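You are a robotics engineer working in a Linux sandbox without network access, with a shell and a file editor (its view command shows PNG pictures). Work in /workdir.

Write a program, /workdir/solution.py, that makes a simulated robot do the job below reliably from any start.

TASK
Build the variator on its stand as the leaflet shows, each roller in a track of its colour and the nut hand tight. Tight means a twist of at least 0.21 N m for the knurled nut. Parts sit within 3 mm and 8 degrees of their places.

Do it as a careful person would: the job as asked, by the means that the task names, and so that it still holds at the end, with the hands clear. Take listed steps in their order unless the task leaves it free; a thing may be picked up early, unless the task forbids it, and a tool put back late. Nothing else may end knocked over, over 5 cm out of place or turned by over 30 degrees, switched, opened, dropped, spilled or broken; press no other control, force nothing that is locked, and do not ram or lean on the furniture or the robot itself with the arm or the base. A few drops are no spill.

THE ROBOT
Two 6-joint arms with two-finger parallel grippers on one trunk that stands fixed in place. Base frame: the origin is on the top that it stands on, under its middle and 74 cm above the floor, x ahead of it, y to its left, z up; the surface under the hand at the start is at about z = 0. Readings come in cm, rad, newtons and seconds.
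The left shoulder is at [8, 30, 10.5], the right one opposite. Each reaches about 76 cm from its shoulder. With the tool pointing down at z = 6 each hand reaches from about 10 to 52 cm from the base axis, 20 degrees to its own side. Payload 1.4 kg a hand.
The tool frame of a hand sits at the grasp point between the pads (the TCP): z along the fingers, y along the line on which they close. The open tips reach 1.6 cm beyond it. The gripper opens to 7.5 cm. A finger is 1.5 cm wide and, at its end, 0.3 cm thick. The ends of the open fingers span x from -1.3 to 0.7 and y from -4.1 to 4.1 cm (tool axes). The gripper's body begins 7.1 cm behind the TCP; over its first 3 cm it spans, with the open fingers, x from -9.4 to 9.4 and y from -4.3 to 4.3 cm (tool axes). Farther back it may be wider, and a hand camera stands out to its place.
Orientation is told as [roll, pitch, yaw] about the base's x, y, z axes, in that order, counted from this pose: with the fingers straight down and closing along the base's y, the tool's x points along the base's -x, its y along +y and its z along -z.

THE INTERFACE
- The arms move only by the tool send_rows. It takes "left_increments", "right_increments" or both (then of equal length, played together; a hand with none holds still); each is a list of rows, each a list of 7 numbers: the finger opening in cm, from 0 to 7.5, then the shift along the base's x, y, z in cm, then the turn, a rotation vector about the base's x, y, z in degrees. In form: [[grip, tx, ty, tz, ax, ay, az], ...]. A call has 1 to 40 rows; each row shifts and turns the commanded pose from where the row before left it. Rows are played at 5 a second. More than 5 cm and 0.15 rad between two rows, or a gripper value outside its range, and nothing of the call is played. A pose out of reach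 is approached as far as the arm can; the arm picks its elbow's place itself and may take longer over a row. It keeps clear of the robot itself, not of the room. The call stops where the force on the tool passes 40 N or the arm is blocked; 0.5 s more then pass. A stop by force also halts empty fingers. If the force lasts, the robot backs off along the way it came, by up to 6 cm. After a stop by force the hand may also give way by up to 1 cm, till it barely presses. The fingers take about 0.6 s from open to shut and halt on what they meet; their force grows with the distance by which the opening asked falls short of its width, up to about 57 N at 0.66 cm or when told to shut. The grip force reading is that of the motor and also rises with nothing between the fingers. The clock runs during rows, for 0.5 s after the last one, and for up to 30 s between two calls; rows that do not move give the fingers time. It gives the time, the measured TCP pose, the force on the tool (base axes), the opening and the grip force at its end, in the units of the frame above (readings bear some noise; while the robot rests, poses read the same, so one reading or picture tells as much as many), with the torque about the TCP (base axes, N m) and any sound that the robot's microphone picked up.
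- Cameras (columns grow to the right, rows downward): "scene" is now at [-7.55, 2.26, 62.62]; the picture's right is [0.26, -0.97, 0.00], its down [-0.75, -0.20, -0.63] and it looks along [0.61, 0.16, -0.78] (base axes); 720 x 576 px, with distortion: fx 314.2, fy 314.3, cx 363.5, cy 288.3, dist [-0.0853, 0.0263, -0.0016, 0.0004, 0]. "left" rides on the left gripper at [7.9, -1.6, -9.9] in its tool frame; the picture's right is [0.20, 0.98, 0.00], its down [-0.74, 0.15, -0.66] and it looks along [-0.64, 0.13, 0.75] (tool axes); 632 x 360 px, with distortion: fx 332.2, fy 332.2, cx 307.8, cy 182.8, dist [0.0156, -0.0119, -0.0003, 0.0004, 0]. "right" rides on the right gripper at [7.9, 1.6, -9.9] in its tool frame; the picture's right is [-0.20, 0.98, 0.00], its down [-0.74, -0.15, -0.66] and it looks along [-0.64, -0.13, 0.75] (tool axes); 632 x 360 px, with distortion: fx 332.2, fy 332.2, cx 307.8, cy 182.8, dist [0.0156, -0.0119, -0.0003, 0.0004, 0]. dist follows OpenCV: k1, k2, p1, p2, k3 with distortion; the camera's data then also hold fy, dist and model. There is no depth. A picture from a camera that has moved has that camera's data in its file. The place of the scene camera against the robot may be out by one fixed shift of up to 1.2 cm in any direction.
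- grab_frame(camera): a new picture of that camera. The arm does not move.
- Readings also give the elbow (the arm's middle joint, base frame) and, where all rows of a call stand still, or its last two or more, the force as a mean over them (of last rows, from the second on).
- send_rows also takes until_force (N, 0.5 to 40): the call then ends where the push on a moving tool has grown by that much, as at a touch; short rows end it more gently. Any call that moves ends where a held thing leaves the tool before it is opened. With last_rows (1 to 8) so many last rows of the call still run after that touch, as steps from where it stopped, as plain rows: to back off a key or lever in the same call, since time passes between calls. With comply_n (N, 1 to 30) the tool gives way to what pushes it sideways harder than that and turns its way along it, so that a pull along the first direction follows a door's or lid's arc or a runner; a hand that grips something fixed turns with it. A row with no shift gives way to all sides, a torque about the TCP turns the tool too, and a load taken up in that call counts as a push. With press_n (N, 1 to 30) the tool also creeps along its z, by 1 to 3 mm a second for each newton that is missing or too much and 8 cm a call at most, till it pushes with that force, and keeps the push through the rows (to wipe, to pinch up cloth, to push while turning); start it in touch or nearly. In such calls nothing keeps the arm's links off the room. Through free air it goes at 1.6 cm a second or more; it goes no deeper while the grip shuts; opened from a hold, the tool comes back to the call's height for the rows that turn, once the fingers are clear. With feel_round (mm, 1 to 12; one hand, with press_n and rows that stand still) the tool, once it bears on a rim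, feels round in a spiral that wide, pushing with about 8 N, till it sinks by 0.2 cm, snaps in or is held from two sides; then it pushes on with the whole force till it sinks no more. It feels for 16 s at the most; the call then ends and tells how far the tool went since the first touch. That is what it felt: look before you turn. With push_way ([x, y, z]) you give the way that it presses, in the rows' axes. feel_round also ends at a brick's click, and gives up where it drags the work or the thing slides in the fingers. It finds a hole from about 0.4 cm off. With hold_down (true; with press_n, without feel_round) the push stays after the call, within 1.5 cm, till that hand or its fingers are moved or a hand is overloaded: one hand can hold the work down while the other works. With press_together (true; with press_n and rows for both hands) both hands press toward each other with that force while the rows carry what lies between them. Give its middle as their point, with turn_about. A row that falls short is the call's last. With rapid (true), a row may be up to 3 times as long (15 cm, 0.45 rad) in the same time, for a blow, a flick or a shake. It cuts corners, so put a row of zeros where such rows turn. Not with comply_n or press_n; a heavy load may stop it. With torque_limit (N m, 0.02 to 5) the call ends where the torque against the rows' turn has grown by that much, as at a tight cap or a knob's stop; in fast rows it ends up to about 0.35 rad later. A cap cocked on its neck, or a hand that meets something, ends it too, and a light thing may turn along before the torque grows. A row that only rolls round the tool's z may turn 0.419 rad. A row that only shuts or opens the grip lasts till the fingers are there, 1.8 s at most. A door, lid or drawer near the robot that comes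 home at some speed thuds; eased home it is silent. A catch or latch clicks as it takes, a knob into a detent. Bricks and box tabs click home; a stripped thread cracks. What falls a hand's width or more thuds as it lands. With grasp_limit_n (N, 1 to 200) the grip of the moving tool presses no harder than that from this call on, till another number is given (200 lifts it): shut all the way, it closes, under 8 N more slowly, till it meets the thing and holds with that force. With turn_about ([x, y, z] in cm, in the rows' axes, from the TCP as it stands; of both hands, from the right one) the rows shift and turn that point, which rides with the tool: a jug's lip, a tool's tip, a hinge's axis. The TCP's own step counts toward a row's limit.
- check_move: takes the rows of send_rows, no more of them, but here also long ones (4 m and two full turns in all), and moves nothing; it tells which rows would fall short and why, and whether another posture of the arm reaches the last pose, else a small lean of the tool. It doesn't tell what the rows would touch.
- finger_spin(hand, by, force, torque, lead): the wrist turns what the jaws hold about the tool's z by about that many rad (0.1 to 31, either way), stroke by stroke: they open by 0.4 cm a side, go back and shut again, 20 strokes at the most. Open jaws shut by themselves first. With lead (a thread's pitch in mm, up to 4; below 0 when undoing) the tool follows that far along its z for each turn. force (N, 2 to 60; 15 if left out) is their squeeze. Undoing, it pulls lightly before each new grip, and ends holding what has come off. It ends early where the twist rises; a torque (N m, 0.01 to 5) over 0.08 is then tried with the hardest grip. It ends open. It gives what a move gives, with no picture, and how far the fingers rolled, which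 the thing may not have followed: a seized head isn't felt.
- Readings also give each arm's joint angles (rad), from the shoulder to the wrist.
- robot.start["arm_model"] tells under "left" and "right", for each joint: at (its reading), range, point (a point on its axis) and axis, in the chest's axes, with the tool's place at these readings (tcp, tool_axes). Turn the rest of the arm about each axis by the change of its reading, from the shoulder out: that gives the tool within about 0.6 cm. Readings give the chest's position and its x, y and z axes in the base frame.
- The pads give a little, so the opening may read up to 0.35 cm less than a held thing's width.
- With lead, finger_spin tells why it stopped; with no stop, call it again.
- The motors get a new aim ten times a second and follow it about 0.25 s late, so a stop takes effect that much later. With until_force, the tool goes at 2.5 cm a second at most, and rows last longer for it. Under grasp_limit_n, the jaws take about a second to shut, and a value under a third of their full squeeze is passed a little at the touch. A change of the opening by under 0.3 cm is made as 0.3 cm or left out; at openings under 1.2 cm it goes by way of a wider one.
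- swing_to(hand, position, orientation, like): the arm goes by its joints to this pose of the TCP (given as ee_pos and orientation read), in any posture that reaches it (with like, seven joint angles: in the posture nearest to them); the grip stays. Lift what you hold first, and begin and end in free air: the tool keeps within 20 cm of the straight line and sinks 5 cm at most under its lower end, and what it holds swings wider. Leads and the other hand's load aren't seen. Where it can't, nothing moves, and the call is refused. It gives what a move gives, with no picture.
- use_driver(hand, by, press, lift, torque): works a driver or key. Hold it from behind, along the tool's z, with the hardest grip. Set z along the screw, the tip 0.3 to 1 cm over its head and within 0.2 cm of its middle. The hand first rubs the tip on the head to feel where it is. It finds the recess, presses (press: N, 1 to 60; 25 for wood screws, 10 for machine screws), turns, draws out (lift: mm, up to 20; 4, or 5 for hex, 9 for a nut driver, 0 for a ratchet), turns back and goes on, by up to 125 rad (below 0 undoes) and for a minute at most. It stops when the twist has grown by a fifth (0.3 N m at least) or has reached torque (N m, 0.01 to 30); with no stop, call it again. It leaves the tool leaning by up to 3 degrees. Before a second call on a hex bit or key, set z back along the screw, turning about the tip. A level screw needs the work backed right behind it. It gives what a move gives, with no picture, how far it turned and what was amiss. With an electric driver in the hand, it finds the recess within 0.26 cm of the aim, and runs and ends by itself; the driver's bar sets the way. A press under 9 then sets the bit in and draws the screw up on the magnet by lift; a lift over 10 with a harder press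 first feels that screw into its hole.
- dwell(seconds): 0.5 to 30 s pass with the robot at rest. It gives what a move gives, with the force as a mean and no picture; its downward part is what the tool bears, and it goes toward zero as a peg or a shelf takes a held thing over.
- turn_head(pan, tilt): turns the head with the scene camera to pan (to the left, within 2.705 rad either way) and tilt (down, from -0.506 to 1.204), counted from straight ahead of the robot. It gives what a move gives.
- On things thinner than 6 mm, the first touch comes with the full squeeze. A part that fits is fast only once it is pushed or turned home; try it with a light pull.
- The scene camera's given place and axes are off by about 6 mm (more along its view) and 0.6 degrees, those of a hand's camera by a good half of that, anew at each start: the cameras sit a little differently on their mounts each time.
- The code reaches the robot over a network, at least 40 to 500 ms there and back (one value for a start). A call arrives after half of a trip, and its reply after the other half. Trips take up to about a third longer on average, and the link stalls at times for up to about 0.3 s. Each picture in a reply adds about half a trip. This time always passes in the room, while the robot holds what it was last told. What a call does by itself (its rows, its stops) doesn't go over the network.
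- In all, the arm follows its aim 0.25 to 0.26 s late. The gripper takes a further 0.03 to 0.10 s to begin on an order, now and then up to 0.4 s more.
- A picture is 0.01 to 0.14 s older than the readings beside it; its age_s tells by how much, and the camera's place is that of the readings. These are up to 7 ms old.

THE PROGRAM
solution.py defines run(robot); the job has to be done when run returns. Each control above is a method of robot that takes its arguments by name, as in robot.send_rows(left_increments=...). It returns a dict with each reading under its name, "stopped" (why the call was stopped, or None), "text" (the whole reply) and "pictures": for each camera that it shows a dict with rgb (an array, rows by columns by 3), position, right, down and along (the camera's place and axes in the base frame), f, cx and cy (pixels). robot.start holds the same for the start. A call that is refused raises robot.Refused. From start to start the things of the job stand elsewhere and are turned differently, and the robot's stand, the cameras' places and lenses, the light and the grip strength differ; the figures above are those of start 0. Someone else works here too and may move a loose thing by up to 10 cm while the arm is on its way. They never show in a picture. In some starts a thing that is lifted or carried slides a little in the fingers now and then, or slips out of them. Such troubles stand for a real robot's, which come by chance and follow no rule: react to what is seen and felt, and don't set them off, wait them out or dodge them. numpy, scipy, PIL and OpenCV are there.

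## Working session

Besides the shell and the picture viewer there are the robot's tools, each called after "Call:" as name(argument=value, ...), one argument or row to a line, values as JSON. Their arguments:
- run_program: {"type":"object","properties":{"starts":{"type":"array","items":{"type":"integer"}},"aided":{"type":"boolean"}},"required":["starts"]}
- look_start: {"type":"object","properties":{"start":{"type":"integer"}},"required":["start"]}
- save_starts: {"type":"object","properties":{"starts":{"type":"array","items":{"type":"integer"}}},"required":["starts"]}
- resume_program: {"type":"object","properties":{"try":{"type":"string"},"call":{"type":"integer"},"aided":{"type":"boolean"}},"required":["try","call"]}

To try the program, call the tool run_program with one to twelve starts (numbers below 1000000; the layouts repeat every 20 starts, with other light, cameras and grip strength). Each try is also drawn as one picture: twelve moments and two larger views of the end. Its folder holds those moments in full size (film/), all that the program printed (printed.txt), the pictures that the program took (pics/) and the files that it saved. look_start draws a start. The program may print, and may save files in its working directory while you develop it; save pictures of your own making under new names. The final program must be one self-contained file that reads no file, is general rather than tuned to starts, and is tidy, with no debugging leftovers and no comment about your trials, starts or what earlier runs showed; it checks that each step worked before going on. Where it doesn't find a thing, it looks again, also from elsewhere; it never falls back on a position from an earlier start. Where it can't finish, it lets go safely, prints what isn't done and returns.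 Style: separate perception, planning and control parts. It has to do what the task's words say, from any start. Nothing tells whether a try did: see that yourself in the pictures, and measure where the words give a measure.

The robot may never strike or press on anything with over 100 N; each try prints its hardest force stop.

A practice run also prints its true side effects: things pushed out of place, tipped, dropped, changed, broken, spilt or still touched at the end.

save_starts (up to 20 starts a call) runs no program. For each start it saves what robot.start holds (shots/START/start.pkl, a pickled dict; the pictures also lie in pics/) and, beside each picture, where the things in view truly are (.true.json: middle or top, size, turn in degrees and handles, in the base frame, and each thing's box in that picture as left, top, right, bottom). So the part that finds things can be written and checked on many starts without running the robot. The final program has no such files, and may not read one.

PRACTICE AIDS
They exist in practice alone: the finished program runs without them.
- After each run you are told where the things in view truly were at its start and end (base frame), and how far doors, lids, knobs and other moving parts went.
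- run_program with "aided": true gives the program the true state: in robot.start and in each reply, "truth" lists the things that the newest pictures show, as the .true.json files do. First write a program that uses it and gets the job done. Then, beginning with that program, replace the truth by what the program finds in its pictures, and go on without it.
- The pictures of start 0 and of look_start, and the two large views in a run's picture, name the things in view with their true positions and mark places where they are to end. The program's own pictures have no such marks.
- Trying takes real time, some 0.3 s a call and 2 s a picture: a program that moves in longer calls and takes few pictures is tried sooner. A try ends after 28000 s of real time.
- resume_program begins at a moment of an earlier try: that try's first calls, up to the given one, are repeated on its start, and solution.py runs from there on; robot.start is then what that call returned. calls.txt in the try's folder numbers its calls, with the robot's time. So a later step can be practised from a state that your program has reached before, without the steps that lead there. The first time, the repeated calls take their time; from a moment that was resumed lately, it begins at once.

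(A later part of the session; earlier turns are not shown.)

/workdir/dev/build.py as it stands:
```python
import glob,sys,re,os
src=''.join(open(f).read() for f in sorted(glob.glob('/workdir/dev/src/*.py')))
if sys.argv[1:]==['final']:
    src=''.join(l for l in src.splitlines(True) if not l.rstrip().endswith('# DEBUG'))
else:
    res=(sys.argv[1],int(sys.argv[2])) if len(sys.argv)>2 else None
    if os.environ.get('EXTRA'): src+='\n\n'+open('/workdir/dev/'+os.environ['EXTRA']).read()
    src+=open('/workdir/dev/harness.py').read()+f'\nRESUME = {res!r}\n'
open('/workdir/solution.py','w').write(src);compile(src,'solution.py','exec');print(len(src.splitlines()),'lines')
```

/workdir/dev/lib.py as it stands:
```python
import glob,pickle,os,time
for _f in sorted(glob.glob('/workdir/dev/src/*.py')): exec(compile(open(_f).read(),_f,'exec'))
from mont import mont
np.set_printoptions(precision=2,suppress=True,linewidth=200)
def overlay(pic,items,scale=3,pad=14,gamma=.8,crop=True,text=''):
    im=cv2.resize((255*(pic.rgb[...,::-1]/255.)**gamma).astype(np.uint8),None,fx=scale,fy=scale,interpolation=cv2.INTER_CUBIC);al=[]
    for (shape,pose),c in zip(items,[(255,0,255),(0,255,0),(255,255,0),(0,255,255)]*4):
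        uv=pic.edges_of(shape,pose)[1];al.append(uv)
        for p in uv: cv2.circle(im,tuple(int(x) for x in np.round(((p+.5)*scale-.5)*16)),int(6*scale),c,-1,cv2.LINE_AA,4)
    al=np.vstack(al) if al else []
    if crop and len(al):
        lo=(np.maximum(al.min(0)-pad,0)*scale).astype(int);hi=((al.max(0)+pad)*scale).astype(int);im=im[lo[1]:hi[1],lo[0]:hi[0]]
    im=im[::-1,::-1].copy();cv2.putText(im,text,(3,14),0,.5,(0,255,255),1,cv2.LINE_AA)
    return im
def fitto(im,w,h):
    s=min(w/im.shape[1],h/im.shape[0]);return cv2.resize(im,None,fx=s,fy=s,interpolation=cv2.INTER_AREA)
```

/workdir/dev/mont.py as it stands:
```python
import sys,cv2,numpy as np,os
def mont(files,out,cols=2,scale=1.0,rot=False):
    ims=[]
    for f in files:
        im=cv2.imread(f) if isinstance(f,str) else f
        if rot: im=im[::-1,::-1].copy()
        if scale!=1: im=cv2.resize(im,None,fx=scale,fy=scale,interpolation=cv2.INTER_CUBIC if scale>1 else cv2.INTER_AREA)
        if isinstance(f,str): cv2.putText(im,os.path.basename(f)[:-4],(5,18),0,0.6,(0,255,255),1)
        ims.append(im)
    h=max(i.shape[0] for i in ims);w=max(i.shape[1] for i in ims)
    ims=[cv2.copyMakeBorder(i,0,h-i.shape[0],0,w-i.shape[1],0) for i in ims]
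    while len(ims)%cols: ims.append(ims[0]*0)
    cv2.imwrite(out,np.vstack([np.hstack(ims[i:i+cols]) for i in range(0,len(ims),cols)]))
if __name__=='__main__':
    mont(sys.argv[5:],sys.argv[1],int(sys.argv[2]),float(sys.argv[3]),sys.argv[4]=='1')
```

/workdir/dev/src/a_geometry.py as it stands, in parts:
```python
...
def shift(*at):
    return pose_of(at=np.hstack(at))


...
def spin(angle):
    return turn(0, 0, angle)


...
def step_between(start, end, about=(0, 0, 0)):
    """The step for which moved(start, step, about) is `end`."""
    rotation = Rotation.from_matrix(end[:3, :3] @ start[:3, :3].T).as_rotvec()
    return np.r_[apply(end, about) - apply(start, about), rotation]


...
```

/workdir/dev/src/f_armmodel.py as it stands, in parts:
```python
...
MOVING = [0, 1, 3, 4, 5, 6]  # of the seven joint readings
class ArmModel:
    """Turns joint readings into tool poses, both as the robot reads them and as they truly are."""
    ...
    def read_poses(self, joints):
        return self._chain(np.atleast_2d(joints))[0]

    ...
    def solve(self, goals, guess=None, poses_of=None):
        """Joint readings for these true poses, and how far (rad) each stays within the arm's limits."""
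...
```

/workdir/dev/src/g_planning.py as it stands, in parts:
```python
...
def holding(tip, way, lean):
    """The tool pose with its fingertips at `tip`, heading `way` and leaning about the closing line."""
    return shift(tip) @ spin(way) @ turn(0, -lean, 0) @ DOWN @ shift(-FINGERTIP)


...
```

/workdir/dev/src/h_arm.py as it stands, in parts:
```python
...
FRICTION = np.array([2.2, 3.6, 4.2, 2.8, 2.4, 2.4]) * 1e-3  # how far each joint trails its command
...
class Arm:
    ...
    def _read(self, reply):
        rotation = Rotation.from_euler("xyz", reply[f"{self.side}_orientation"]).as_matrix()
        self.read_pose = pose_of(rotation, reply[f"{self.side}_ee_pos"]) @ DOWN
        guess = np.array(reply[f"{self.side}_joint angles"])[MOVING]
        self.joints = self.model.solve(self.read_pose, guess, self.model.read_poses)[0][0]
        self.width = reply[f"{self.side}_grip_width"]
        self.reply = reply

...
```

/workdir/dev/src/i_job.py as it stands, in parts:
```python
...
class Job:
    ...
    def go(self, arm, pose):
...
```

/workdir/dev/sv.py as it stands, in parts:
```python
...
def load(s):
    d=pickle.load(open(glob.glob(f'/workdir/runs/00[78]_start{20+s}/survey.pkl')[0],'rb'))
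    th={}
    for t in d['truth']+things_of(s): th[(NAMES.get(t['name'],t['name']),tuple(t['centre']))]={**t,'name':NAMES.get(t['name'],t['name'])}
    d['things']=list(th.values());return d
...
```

```bash
cd /workdir/dev; cat > p5.py <<'E'
from lib import *
s=33
D=pickle.load(open(f'../runs/009_start{s}/fric.pkl','rb'));L=pickle.load(open(f'../runs/009_start{s}/log.pkl','rb'))
M=ArmModel(L[0],'right');T=spin(-0.9)[:3,:3]
rs=[(kw,r) for n,kw,r in L[1:] if n=='send_rows' and 'right_increments' in kw][-49:-1]
for (side,n,q0,c0,q,c1,q1,q2,q3),(kw,r) in list(zip(D,rs))[14:48]:
    j=np.array(r['right_joint angles'])[MOVING];P=M.read_poses(np.array([q0,c0,c1,q1]))
    f=lambda a,b:np.r_[T@step_between(P[a],P[b])[:3]*10,T@step_between(P[a],P[b])[3:]*1e3].round(1)
    print(n,'dc',f(1,2)[:3],'dq',f(0,3)[:3],'lag',f(3,2),'r-d',np.round((j-q1)*1e3).astype(int),r['right_ft_force'])
E
python p5.py
```

```text
3 dc [-4.  -2.4 -2.1] dq [-4.2 -0.7 -4.5] lag [ 0.6 -0.7  1.2  0.5 -4.7 -0.1] r-d [ 1  0 -2  2  0 -1] [0.6, 0.9, 0.8]
3 dc [3.8 1.  0.2] dq [3.4 0.3 2.2] lag [ 1.   0.1 -0.7 -0.8  2.9  3.3] r-d [-1 -1  1 -1 -1 -1] [-0.9, -1.7, -1.1]
3 dc [-3.1 -4.  -2.6] dq [-1.6 -3.8 -3.9] lag [-0.5 -0.1  0.5  4.3 -0.6  4. ] r-d [ 1  1 -1  1  0  1] [3.3, 2.7, 1.2]
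3 dc [-1.2  1.8  6.6] dq [-1.   1.   4.4] lag [-0.7  0.6  3.   1.5 -8.9 -1.3] r-d [ 1 -2  2 -1  1  1] [-1.4, -0.2, -1.4]
3 dc [-1.5  4.3 -4.4] dq [-1.3  3.6 -2.7] lag [-0.9  1.3  1.3  3.3 -6.4  2. ] r-d [-1  1  0  0  0 -1] [0.8, 1.5, 0.3]
3 dc [ 2.5 -6.5  3.2] dq [ 1.4 -4.8  3.7] lag [ 0.4 -0.3  0.7  4.3  3.   5.3] r-d [0 0 0 1 1 1] [0.8, -0.7, -1.3]
3 dc [ 2.4  2.8 -2.3] dq [ 2.9  1.4 -1.4] lag [-0.2  1.1 -0.3  0.1 -1.5 -2.5] r-d [ 1 -3  2 -1  2  1] [-2.2, -3.0, -2.2]
3 dc [-4.1  2.3 -1.5] dq [-3.5  2.5 -4. ] lag [-0.8  0.8  2.3 -0.9 -5.   1. ] r-d [ 0 -1  1  0  1  1] [1.3, 0.4, 1.4]
3 dc [ 3.7 -2.5  2.7] dq [ 3.4 -1.7  5.4] lag [-0.6  0.1 -0.3  6.3  3.8  0.3] r-d [ 0  0  0  1 -1  1] [-0.4, 1.0, 1.1]
3 dc [-3.8  4.4 -1.4] dq [-3.1  2.9 -2.6] lag [-1.3  1.4  0.9 -1.3 -5.8 -0.8] r-d [-1  0  0  1  0  1] [0.5, 0.6, 0.7]
6 dc [ 0.7 -6.1 -2.5] dq [ 0.5 -3.2 -1.9] lag [-1.  -1.6  0.4 -3.7 -9.2  0.3] r-d [ 0 -1  1  0  0  1] [0.4, 0.1, 0.0]
6 dc [1.  2.  0.7] dq [ 0.3  0.5 -1.1] lag [-0.3 -0.1  2.2  1.3 -3.  -1.4] r-d [ 1  0 -1  0 -1  0] [0.6, 1.3, 0.5]
6 dc [ 0.4 -2.3  1.7] dq [ 0.1 -1.6  4.5] lag [-0.  -0.8 -0.7  0.1  1.  -3. ] r-d [ 0  1 -1  1 -1 -1] [-1.6, -1.9, -2.2]
6 dc [-1.5  2.3  2. ] dq [-0.5  1.  -0.3] lag [-1.   0.5  1.6  0.9 -6.8 -1.3] r-d [-1 -2  0  1 -3 -1] [-0.1, 0.7, -0.1]
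6 dc [ 4.  -2.5  0.4] dq [ 2.8 -1.1  3.8] lag [ 0.2 -1.  -1.7  3.2  4.9  3.6] r-d [2 0 1 0 2 0] [-0.9, -0.4, -0.4]
6 dc [-2.7  1.1 -6.4] dq [-1.7 -0.2 -9.8] lag [-0.8  0.2  1.6 -1.6 -3.3  0.6] r-d [ 1  2 -1  2  0  0] [1.1, 0.4, 0.4]
6 dc [-1.5  0.8  8.3] dq [-3.2  0.7  8. ] lag [ 0.9  0.4  1.9  2.6 -9.3 -0.4] r-d [-1 -1  1  0 -1 -1] [0.3, 0.4, 0.1]
6 dc [ 5.4  1.7 -4.6] dq [ 5.8  2.3 -3.3] lag [ 0.5 -0.2  0.7  0.8 -5.9 -4. ] r-d [ 1 -2  1 -1 -2 -1] [2.3, 2.5, 1.1]
6 dc [-4.6 -4.3  0.5] dq [-3.5 -2.8  0.2] lag [-0.8 -1.6  1.3  3.9 -3.8  0.3] r-d [ 1  0 -1  2  1  1] [-2.6, -2.1, -1.8]
6 dc [ 1.3  3.2 -0.9] dq [-0.   1.5  0.6] lag [ 0.7  0.3 -0.3  3.4  0.8 -0.6] r-d [ 0 -3  3 -1  1  2] [0.7, -1.5, -0.4]
6 dc [ 0.6 -2.6  0.2] dq [ 0.7 -1.7 -0.1] lag [ 0.6 -0.6 -0.1  5.2  0.9  0.5] r-d [ 1  1 -2  3 -1  0] [-0.9, -2.0, -0.3]
6 dc [ 1.9  5.2 -3.5] dq [ 3.1  2.6 -3.7] lag [-0.7  2.   0.   5.5 -0.3 -2. ] r-d [ 1 -1  0  1  0  1] [0.5, 1.3, 1.2]
10 dc [-4.5 -3.9  5.5] dq [-5.3 -1.1  5.4] lag [ 0.1 -1.2  0.9  3.4 -8.1 -2.4] r-d [ 1 -1  0 -1 -1  0] [-0.4, 1.1, 0.6]
10 dc [ 2.7  1.4 -2.2] dq [ 2.3 -0.3 -0.7] lag [ 0.4  0.6 -0.7  2.1 -1.2  4.9] r-d [0 1 0 2 1 1] [1.1, 2.3, 1.8]
10 dc [-3.7 -2.2 -3.6] dq [-3.5 -1.7 -5.7] lag [ 0.4 -0.6  1.7  7.9 -2.   0.5] r-d [ 1 -1  0  0  0  0] [0.9, 0.6, 1.1]
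10 dc [1.7 2.5 5.6] dq [1.3 2.1 5.7] lag [  0.7  -0.2   1.5  -0.7 -14.2  -3.5] r-d [ 0 -2  1  0  2  0] [-1.3, -2.1, -1.1]
10 dc [ 3.3 -4.3  0.5] dq [ 2.9 -2.3  1.5] lag [ 1.  -2.1  0.4  4.7  0.3  3.4] r-d [ 0  0 -3  3  1  2] [-1.3, -0.6, -1.1]
10 dc [ 1.4  5.1 -2.4] dq [ 1.4  2.7 -0.5] lag [ 0.9  0.3 -1.5  1.1  2.  -1.8] r-d [ 0 -1  0  1  1  0] [0.8, -0.4, 1.4]
10 dc [-3.6 -4.8  0.2] dq [-2.9 -2.8 -1.8] lag [ 0.1 -1.6  0.5  7.1 -8.5 -0.7] r-d [ 0 -1  1 -1  0 -1] [1.4, 1.9, -0.1]
10 dc [ 4.3  5.5 -0.8] dq [ 2.3  4.9 -0.1] lag [ 2.2 -1.1 -0.1 -0.4 -6.6 -5.7] r-d [0 0 2 1 1 0] [-0.4, -0.8, 0.3]
10 dc [-3.3 -4.8 -0.2] dq [-2.2 -3.2 -1.2] lag [ 1.  -2.7  0.8  3.7 -7.2  1.5] r-d [ 0  1 -1  4 -1 -2] [0.5, 0.9, 0.2]
10 dc [ 4.7 -1.8  0.1] dq [ 4.5 -2.7  2.5] lag [ 1.3 -1.7 -1.6 10.5 -0.9 -2.6] r-d [ 1 -2  2  1  1  0] [-0.3, -0.2, -0.3]
10 dc [-5.9  1.8 -2.3] dq [-5.1  0.7 -3.5] lag [ 0.5 -0.6 -0.4 12.  -6.5 -2.1] r-d [-1 -1 -1  1 -1  0] [0.9, 1.3, 0.7]
10 dc [-0.1  2.4 -1.7] dq [-1.   1.9 -1.9] lag [ 1.4 -0.1 -0.2  4.5 -3.1  1.9] r-d [1 0 0 0 0 1] [0.7, 1.0, 0.4]
```

```bash
cd /workdir/dev; sed -n 3,6p ../runs/009_start33/calls.txt | cut -c1-300; cat > x_fric.py <<'E'
def _collect(self):
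    rng=np.random.default_rng(0);out=[]
    for side,sg in(('right',-1),):
        arm=self.arms[side]
        goal=holding(np.array([30,sg*0,12.0]),-sg*0.9,0.3)
        self.go(arm,goal)
        def cmd(path):
            P=arm.model.read_poses(np.array([arm.command]+list(path)));st=[step_between(a,b) for a,b in zip(P,P[1:])]
            arm._read(self.robot.send_rows(**{side+'_increments':[[7.5,*s[:3].tolist(),*np.degrees(s[3:]).tolist()] for s in st]}));arm.command=path[-1]
        q=arm.model.solve(goal,arm.wanted)[0][0];up=arm.model.solve(shift(0,0,.5)@goal,q)[0][0]-q
        off=np.where(up<0,-1,1)*np.maximum(np.abs(up),3.5*FRICTION)
        for mode in ('same','dither','small','still'):
            for k in range(12):
                c=q.copy()
                if mode=='same': cmd([c+off*f for f in(.5,1,1,.75,.5,.25,0)])
                if mode=='dither': cmd([c+np.sign(off)*FRICTION*f*(-1)**k for f in(3,3,-2.2,-2.2,1.7,1.7,-1.3,-1.3,1,1,0)])
                if mode=='small': c=q+np.sign(off)*0.002*k;cmd([c])
                if mode=='still': cmd([arm.command])
                out.append((mode,c,arm.joints.copy(),np.array(arm.reply[side+'_joint angles'])[MOVING],arm.read_pose))
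    pickle.dump(out,open('fric.pkl','wb'))
Job.run=_collect
E
EXTRA=x_fric.py python build.py
```

```text
3 7.9 s send_rows
4 9.0 s dwell
5 9.8 s send_rows
6 10.9 s dwell
1237 lines
```

Call:
run_program(
  starts=[33],
  aided=true,
)

```text
start 33: the program ran to its end; ended at 84 s after 50 calls; force stops 0; side effects: none; picture: runs/010_start33/film.png
truly, at the start (base frame, cm): variator stand middle [30.1, -2.9, 4.6], turned -91.0 degrees; steel bush middle [23.1, 17.3, 2.9], turned -73.0 degrees; pulley face middle [42.1, 17.5, 3.9], turned -89.0 degrees; ramp plate middle [31.8, 33.8, 2.2], turned 37.0 degrees; red roller middle [45.5, -19.0, 1.9], turned 0.0 degrees; blue roller middle [38.5, -19.0, 1.9], turned 0.0 degrees; red roller middle [45.5, -26.0, 1.9], turned 0.0 degrees; blue roller middle [38.5, -26.0, 1.9], turned 0.0 degrees; red roller middle [45.5, -33.0, 1.9], turned 0.0 degrees; blue roller middle [38.5, -33.0, 1.9], turned 0.0 degrees; slide piece middle [30.6, -14.4, 1.7], turned 149.0 degrees; slide piece middle [25.9, -18.7, 1.7], turned 123.0 degrees; slide piece middle [24.6, -30.1, 1.7], turned 39.0 degrees; knurled nut middle [31.6, -33.6, 1.7], turned 92.0 degrees; roller parts board middle [36.0, -27.5, 0.8], turned -90.0 degrees; pulley parts board middle [35.5, 21.8, 1.8], turned -89.0 degrees
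truly, at the end (base frame, cm): variator stand middle [30.1, -2.9, 4.6], turned -91.0 degrees; steel bush middle [23.1, 17.3, 2.9], turned -73.0 degrees; pulley face middle [42.1, 17.5, 3.9], turned -89.0 degrees; ramp plate middle [31.8, 33.8, 2.2], turned 37.0 degrees; red roller middle [45.5, -19.0, 1.9], turned 0.0 degrees; blue roller middle [38.5, -19.0, 1.9], turned 0.0 degrees; red roller middle [45.5, -26.0, 1.9], turned 0.0 degrees; blue roller middle [38.5, -26.0, 1.9], turned 0.0 degrees; red roller middle [45.5, -33.0, 1.9], turned 0.0 degrees; blue roller middle [38.5, -33.0, 1.9], turned 0.0 degrees; slide piece middle [30.6, -14.4, 1.7], turned 149.0 degrees; slide piece middle [25.9, -18.7, 1.7], turned 123.0 degrees; slide piece middle [24.6, -30.1, 1.7], turned 39.0 degrees; knurled nut middle [31.6, -33.6, 1.7], turned 92.0 degrees; pulley parts board middle [35.5, 21.8, 1.8], turned -89.0 degrees; new brake pad middle [30.0, 48.5, 4.4], turned -90.0 degrees
real 79 cpu 0 calls 51
```

```bash
cd /workdir/dev; cat > p5.py <<'E'
from lib import *
D=pickle.load(open(f'../runs/010_start33/fric.pkl','rb'));L=pickle.load(open(f'../runs/010_start33/log.pkl','rb'))
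M=ArmModel(L[0],'right');T=spin(-0.9)[:3,:3]
for m,c,q,j,P in D:
    s=step_between(P,M.read_poses(c)[0])
    print(m,'lag',np.r_[T@s[:3]*10,T@s[3:]*1e3].round(1),np.round((c-q)*1e3).astype(int),np.round((c-j)*1e3).astype(int))
E
python p5.py
```

```text
same lag [-0.1  0.5  0.2 -0.  -2.8  1. ] [ 1 -3  4 -3  0  0] [ 1 -4  4 -5  0 -1]
same lag [ 0.3  0.9  1.   0.  -4.8 -2. ] [ 2 -3  1 -2  1  4] [ 2 -2  1 -3  2  5]
same lag [-0.   1.  -0.5  1.9 -0.8 -3.4] [ 2 -1  4 -3  0  6] [ 2  0  4 -5 -2  6]
same lag [ 0.5  0.1  1.3 -3.8  0.2 -3.2] [ 2  3 -9  6  5  4] [ 2  3 -8  5  3  3]
same lag [ 0.4  1.3  1.5 -1.9 -0.8 -2.6] [ 4  1 -7  5  4  6] [ 4  1 -6  5  3  6]
same lag [-0.   1.1  1.  -1.9 -2.8 -2.6] [ 4 -3  0  0  4  6] [ 4 -2  1  0  3  6]
same lag [ 0.2  1.6  0.9 -1.9 -4.8 -3.6] [ 5 -4  2 -3  4  8] [ 4 -4  3 -3  3  6]
same lag [-0.   1.6  0.1  0.  -6.8 -5. ] [ 4 -7 10 -9  3  9] [ 4 -4  6 -9  3  8]
same lag [ 0.9  2.1  0.6  0.  -6.8 -1. ] [ 6 -3  2 -6  2  6] [ 6  0 -1 -5  2  5]
same lag [ 1.3  2.8  1.3  1.9 -6.8 -1.4] [ 7 -1 -3 -3  0  8] [ 8  0 -3 -3  2 10]
same lag [ 1.6  2.4  1.3 -3.8 -1.8 -4.2] [  8   5 -12   5   7  11] [  8   5 -10   4   5  10]
same lag [ 1.6  2.8  1.5 -1.  -4.8 -2.3] [ 8  2 -8  1  4 10] [ 9  1 -6 -2  5 12]
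dither lag [ 2.3  2.5  0.6 -0.   0.2 -0. ] [  7  10 -15   6   2   6] [  8   8 -13   4   2   6]
dither lag [ 1.9  2.1 -1.2  1.  -1.8 -1.7] [ 5  5 -2 -5  1  7] [ 4  7 -3 -5  0  6]
dither lag [ 1.1  2.4  1.8  1.  -4.8 -0.7] [ 6  0 -7  2  1  7] [ 6  1 -8  2  0  6]
dither lag [ 1.9  2.   0.4 -0.   0.2 -2. ] [  6   8 -12   4   2   7] [  6   8 -11   4   2   6]
dither lag [ 1.9  2.5  0.   2.9  0.2 -0.1] [  5   8 -10   3  -1   6] [ 6  7 -8  2 -2  5]
dither lag [ 1.1  2.5 -0.9  3.8 -0.8 -0.8] [ 5  3 -1 -3 -2  7] [ 6  5 -1 -3 -2  6]
dither lag [ 1.2  1.8 -0.5  1.9  0.2 -1.4] [ 4  5 -4  0  0  6] [ 4  5 -4 -2  0  6]
dither lag [ 1.1  2.5  0.7  3.8 -2.8  2.2] [ 5  2 -5  0 -3  4] [ 6  3 -6  2 -2  5]
dither lag [ 2.2  2.6  1.4  2.9 -4.8  1.9] [  6   5 -11   2  -2   5] [  6   5 -11   2  -2   5]
dither lag [ 1.7  2.9  1.1  1.9 -1.8 -0.4] [  7   6 -12   4   0   8] [  8   7 -13   5   0   6]
dither lag [ 1.1  2.3 -0.8  1.9 -1.8 -1.4] [ 5  2  0 -4  0  7] [ 6  3 -3 -2  0  6]
dither lag [ 2.3  2.7  1.   4.8 -4.8 -1.5] [  5   5 -10   0  -3   8] [  4   5 -10   0  -4   6]
small lag [ 2.3  2.7  0.9  4.8 -4.8 -1.5] [ 5  5 -9  0 -3  8] [  4   5 -10   0  -4   6]
small lag [ 2.2  2.2  0.6  6.1 -0.8 -1. ] [  3   8 -13   4  -5   6] [  2   7 -10   2  -6   4]
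small lag [ 0.9  0.9 -0.8  2.7  1.2 -2. ] [ 1  5 -3 -1 -2  4] [ 2  5 -5 -1 -2  4]
small lag [ 1.   1.1 -1.2  2.1  2.2 -0.1] [ 2  6 -3 -1 -1  3] [ 2  9 -7  1 -3  2]
small lag [ 1.   1.1 -0.7 -1.3  1.1  0.9] [ 4  5 -4  0  2  2] [ 3  4 -4 -1  1  2]
small lag [ 0.8  1.7 -1.1  2.   3.1  2. ] [ 4  6 -4  1 -1  2] [ 5  8 -6  1 -1  2]
small lag [ 0.9  1.2 -1.2  3.4  5.1  2.5] [ 2  8 -7  4 -3  0] [ 3 10 -8  3 -3  0]
small lag [ 1.6  1.7 -1.   4.7  5.   3. ] [  3  11 -11   5  -5   1] [  2  12 -11   5  -5   1]
small lag [ 1.7  1.6 -0.   4.2  1.9  4.9] [  2   9 -12   5  -5  -1] [  2   9 -10   4  -6  -1]
small lag [ 1.5  2.1  0.2  1.8 -1.1 -1.8] [ 5  5 -7  1  0  7] [ 5  5 -7  1 -1  6]
small lag [ 1.5  1.6 -0.2  3.2  0.8 -1.3] [ 3  7 -8  2 -2  5] [  3   9 -10   3  -4   4]
small lag [ 1.3  1.8 -0.9  6.5  4.7 -0.3] [  2  10 -10   5  -6   4] [ 1  9 -9  5 -6  4]
still lag [  1.1   7.4   1.5  -8.6 -16.8  -5.6] [ 24 -12  12 -17  16  26] [ 23 -13  13 -17  16  26]
still lag [  1.1   7.4   1.5  -8.6 -16.8  -5.6] [ 24 -12  12 -17  16  26] [ 23 -13  13 -17  16  26]
still lag [  1.1   7.5   1.5  -8.6 -16.8  -5.6] [ 24 -13  13 -17  16  26] [ 23 -13  13 -17  16  26]
still lag [  1.1   7.5   1.5  -8.6 -16.8  -5.6] [ 24 -13  13 -17  16  26] [ 23 -13  13 -17  16  26]
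still lag [  1.1   7.5   1.5  -8.6 -16.8  -5.6] [ 24 -13  13 -17  16  26] [ 25 -13  13 -17  16  26]
still lag [  1.1   7.5   1.4  -8.6 -16.8  -5.6] [ 24 -13  13 -17  16  26] [ 25 -13  13 -17  16  26]
still lag [  1.1   7.5   1.4  -8.6 -16.8  -5.6] [ 24 -13  13 -17  16  26] [ 25 -13  13 -17  16  26]
still lag [  1.    7.5   1.4  -8.6 -16.8  -5.6] [ 24 -13  13 -18  17  26] [ 25 -13  13 -17  16  26]
still lag [  1.    7.5   1.4  -8.6 -16.8  -5.6] [ 24 -13  13 -18  17  26] [ 25 -13  13 -17  16  26]
still lag [  1.    7.5   1.4  -8.6 -16.8  -5.6] [ 24 -13  13 -18  17  26] [ 25 -13  13 -17  16  26]
still lag [  1.    7.5   1.4  -8.6 -16.8  -5.6] [ 24 -13  13 -18  17  26] [ 25 -13  13 -17  16  26]
still lag [  1.    7.5   1.4  -8.6 -16.8  -5.6] [ 24 -13  13 -18  17  26] [ 25 -13  13 -17  16  26]
```

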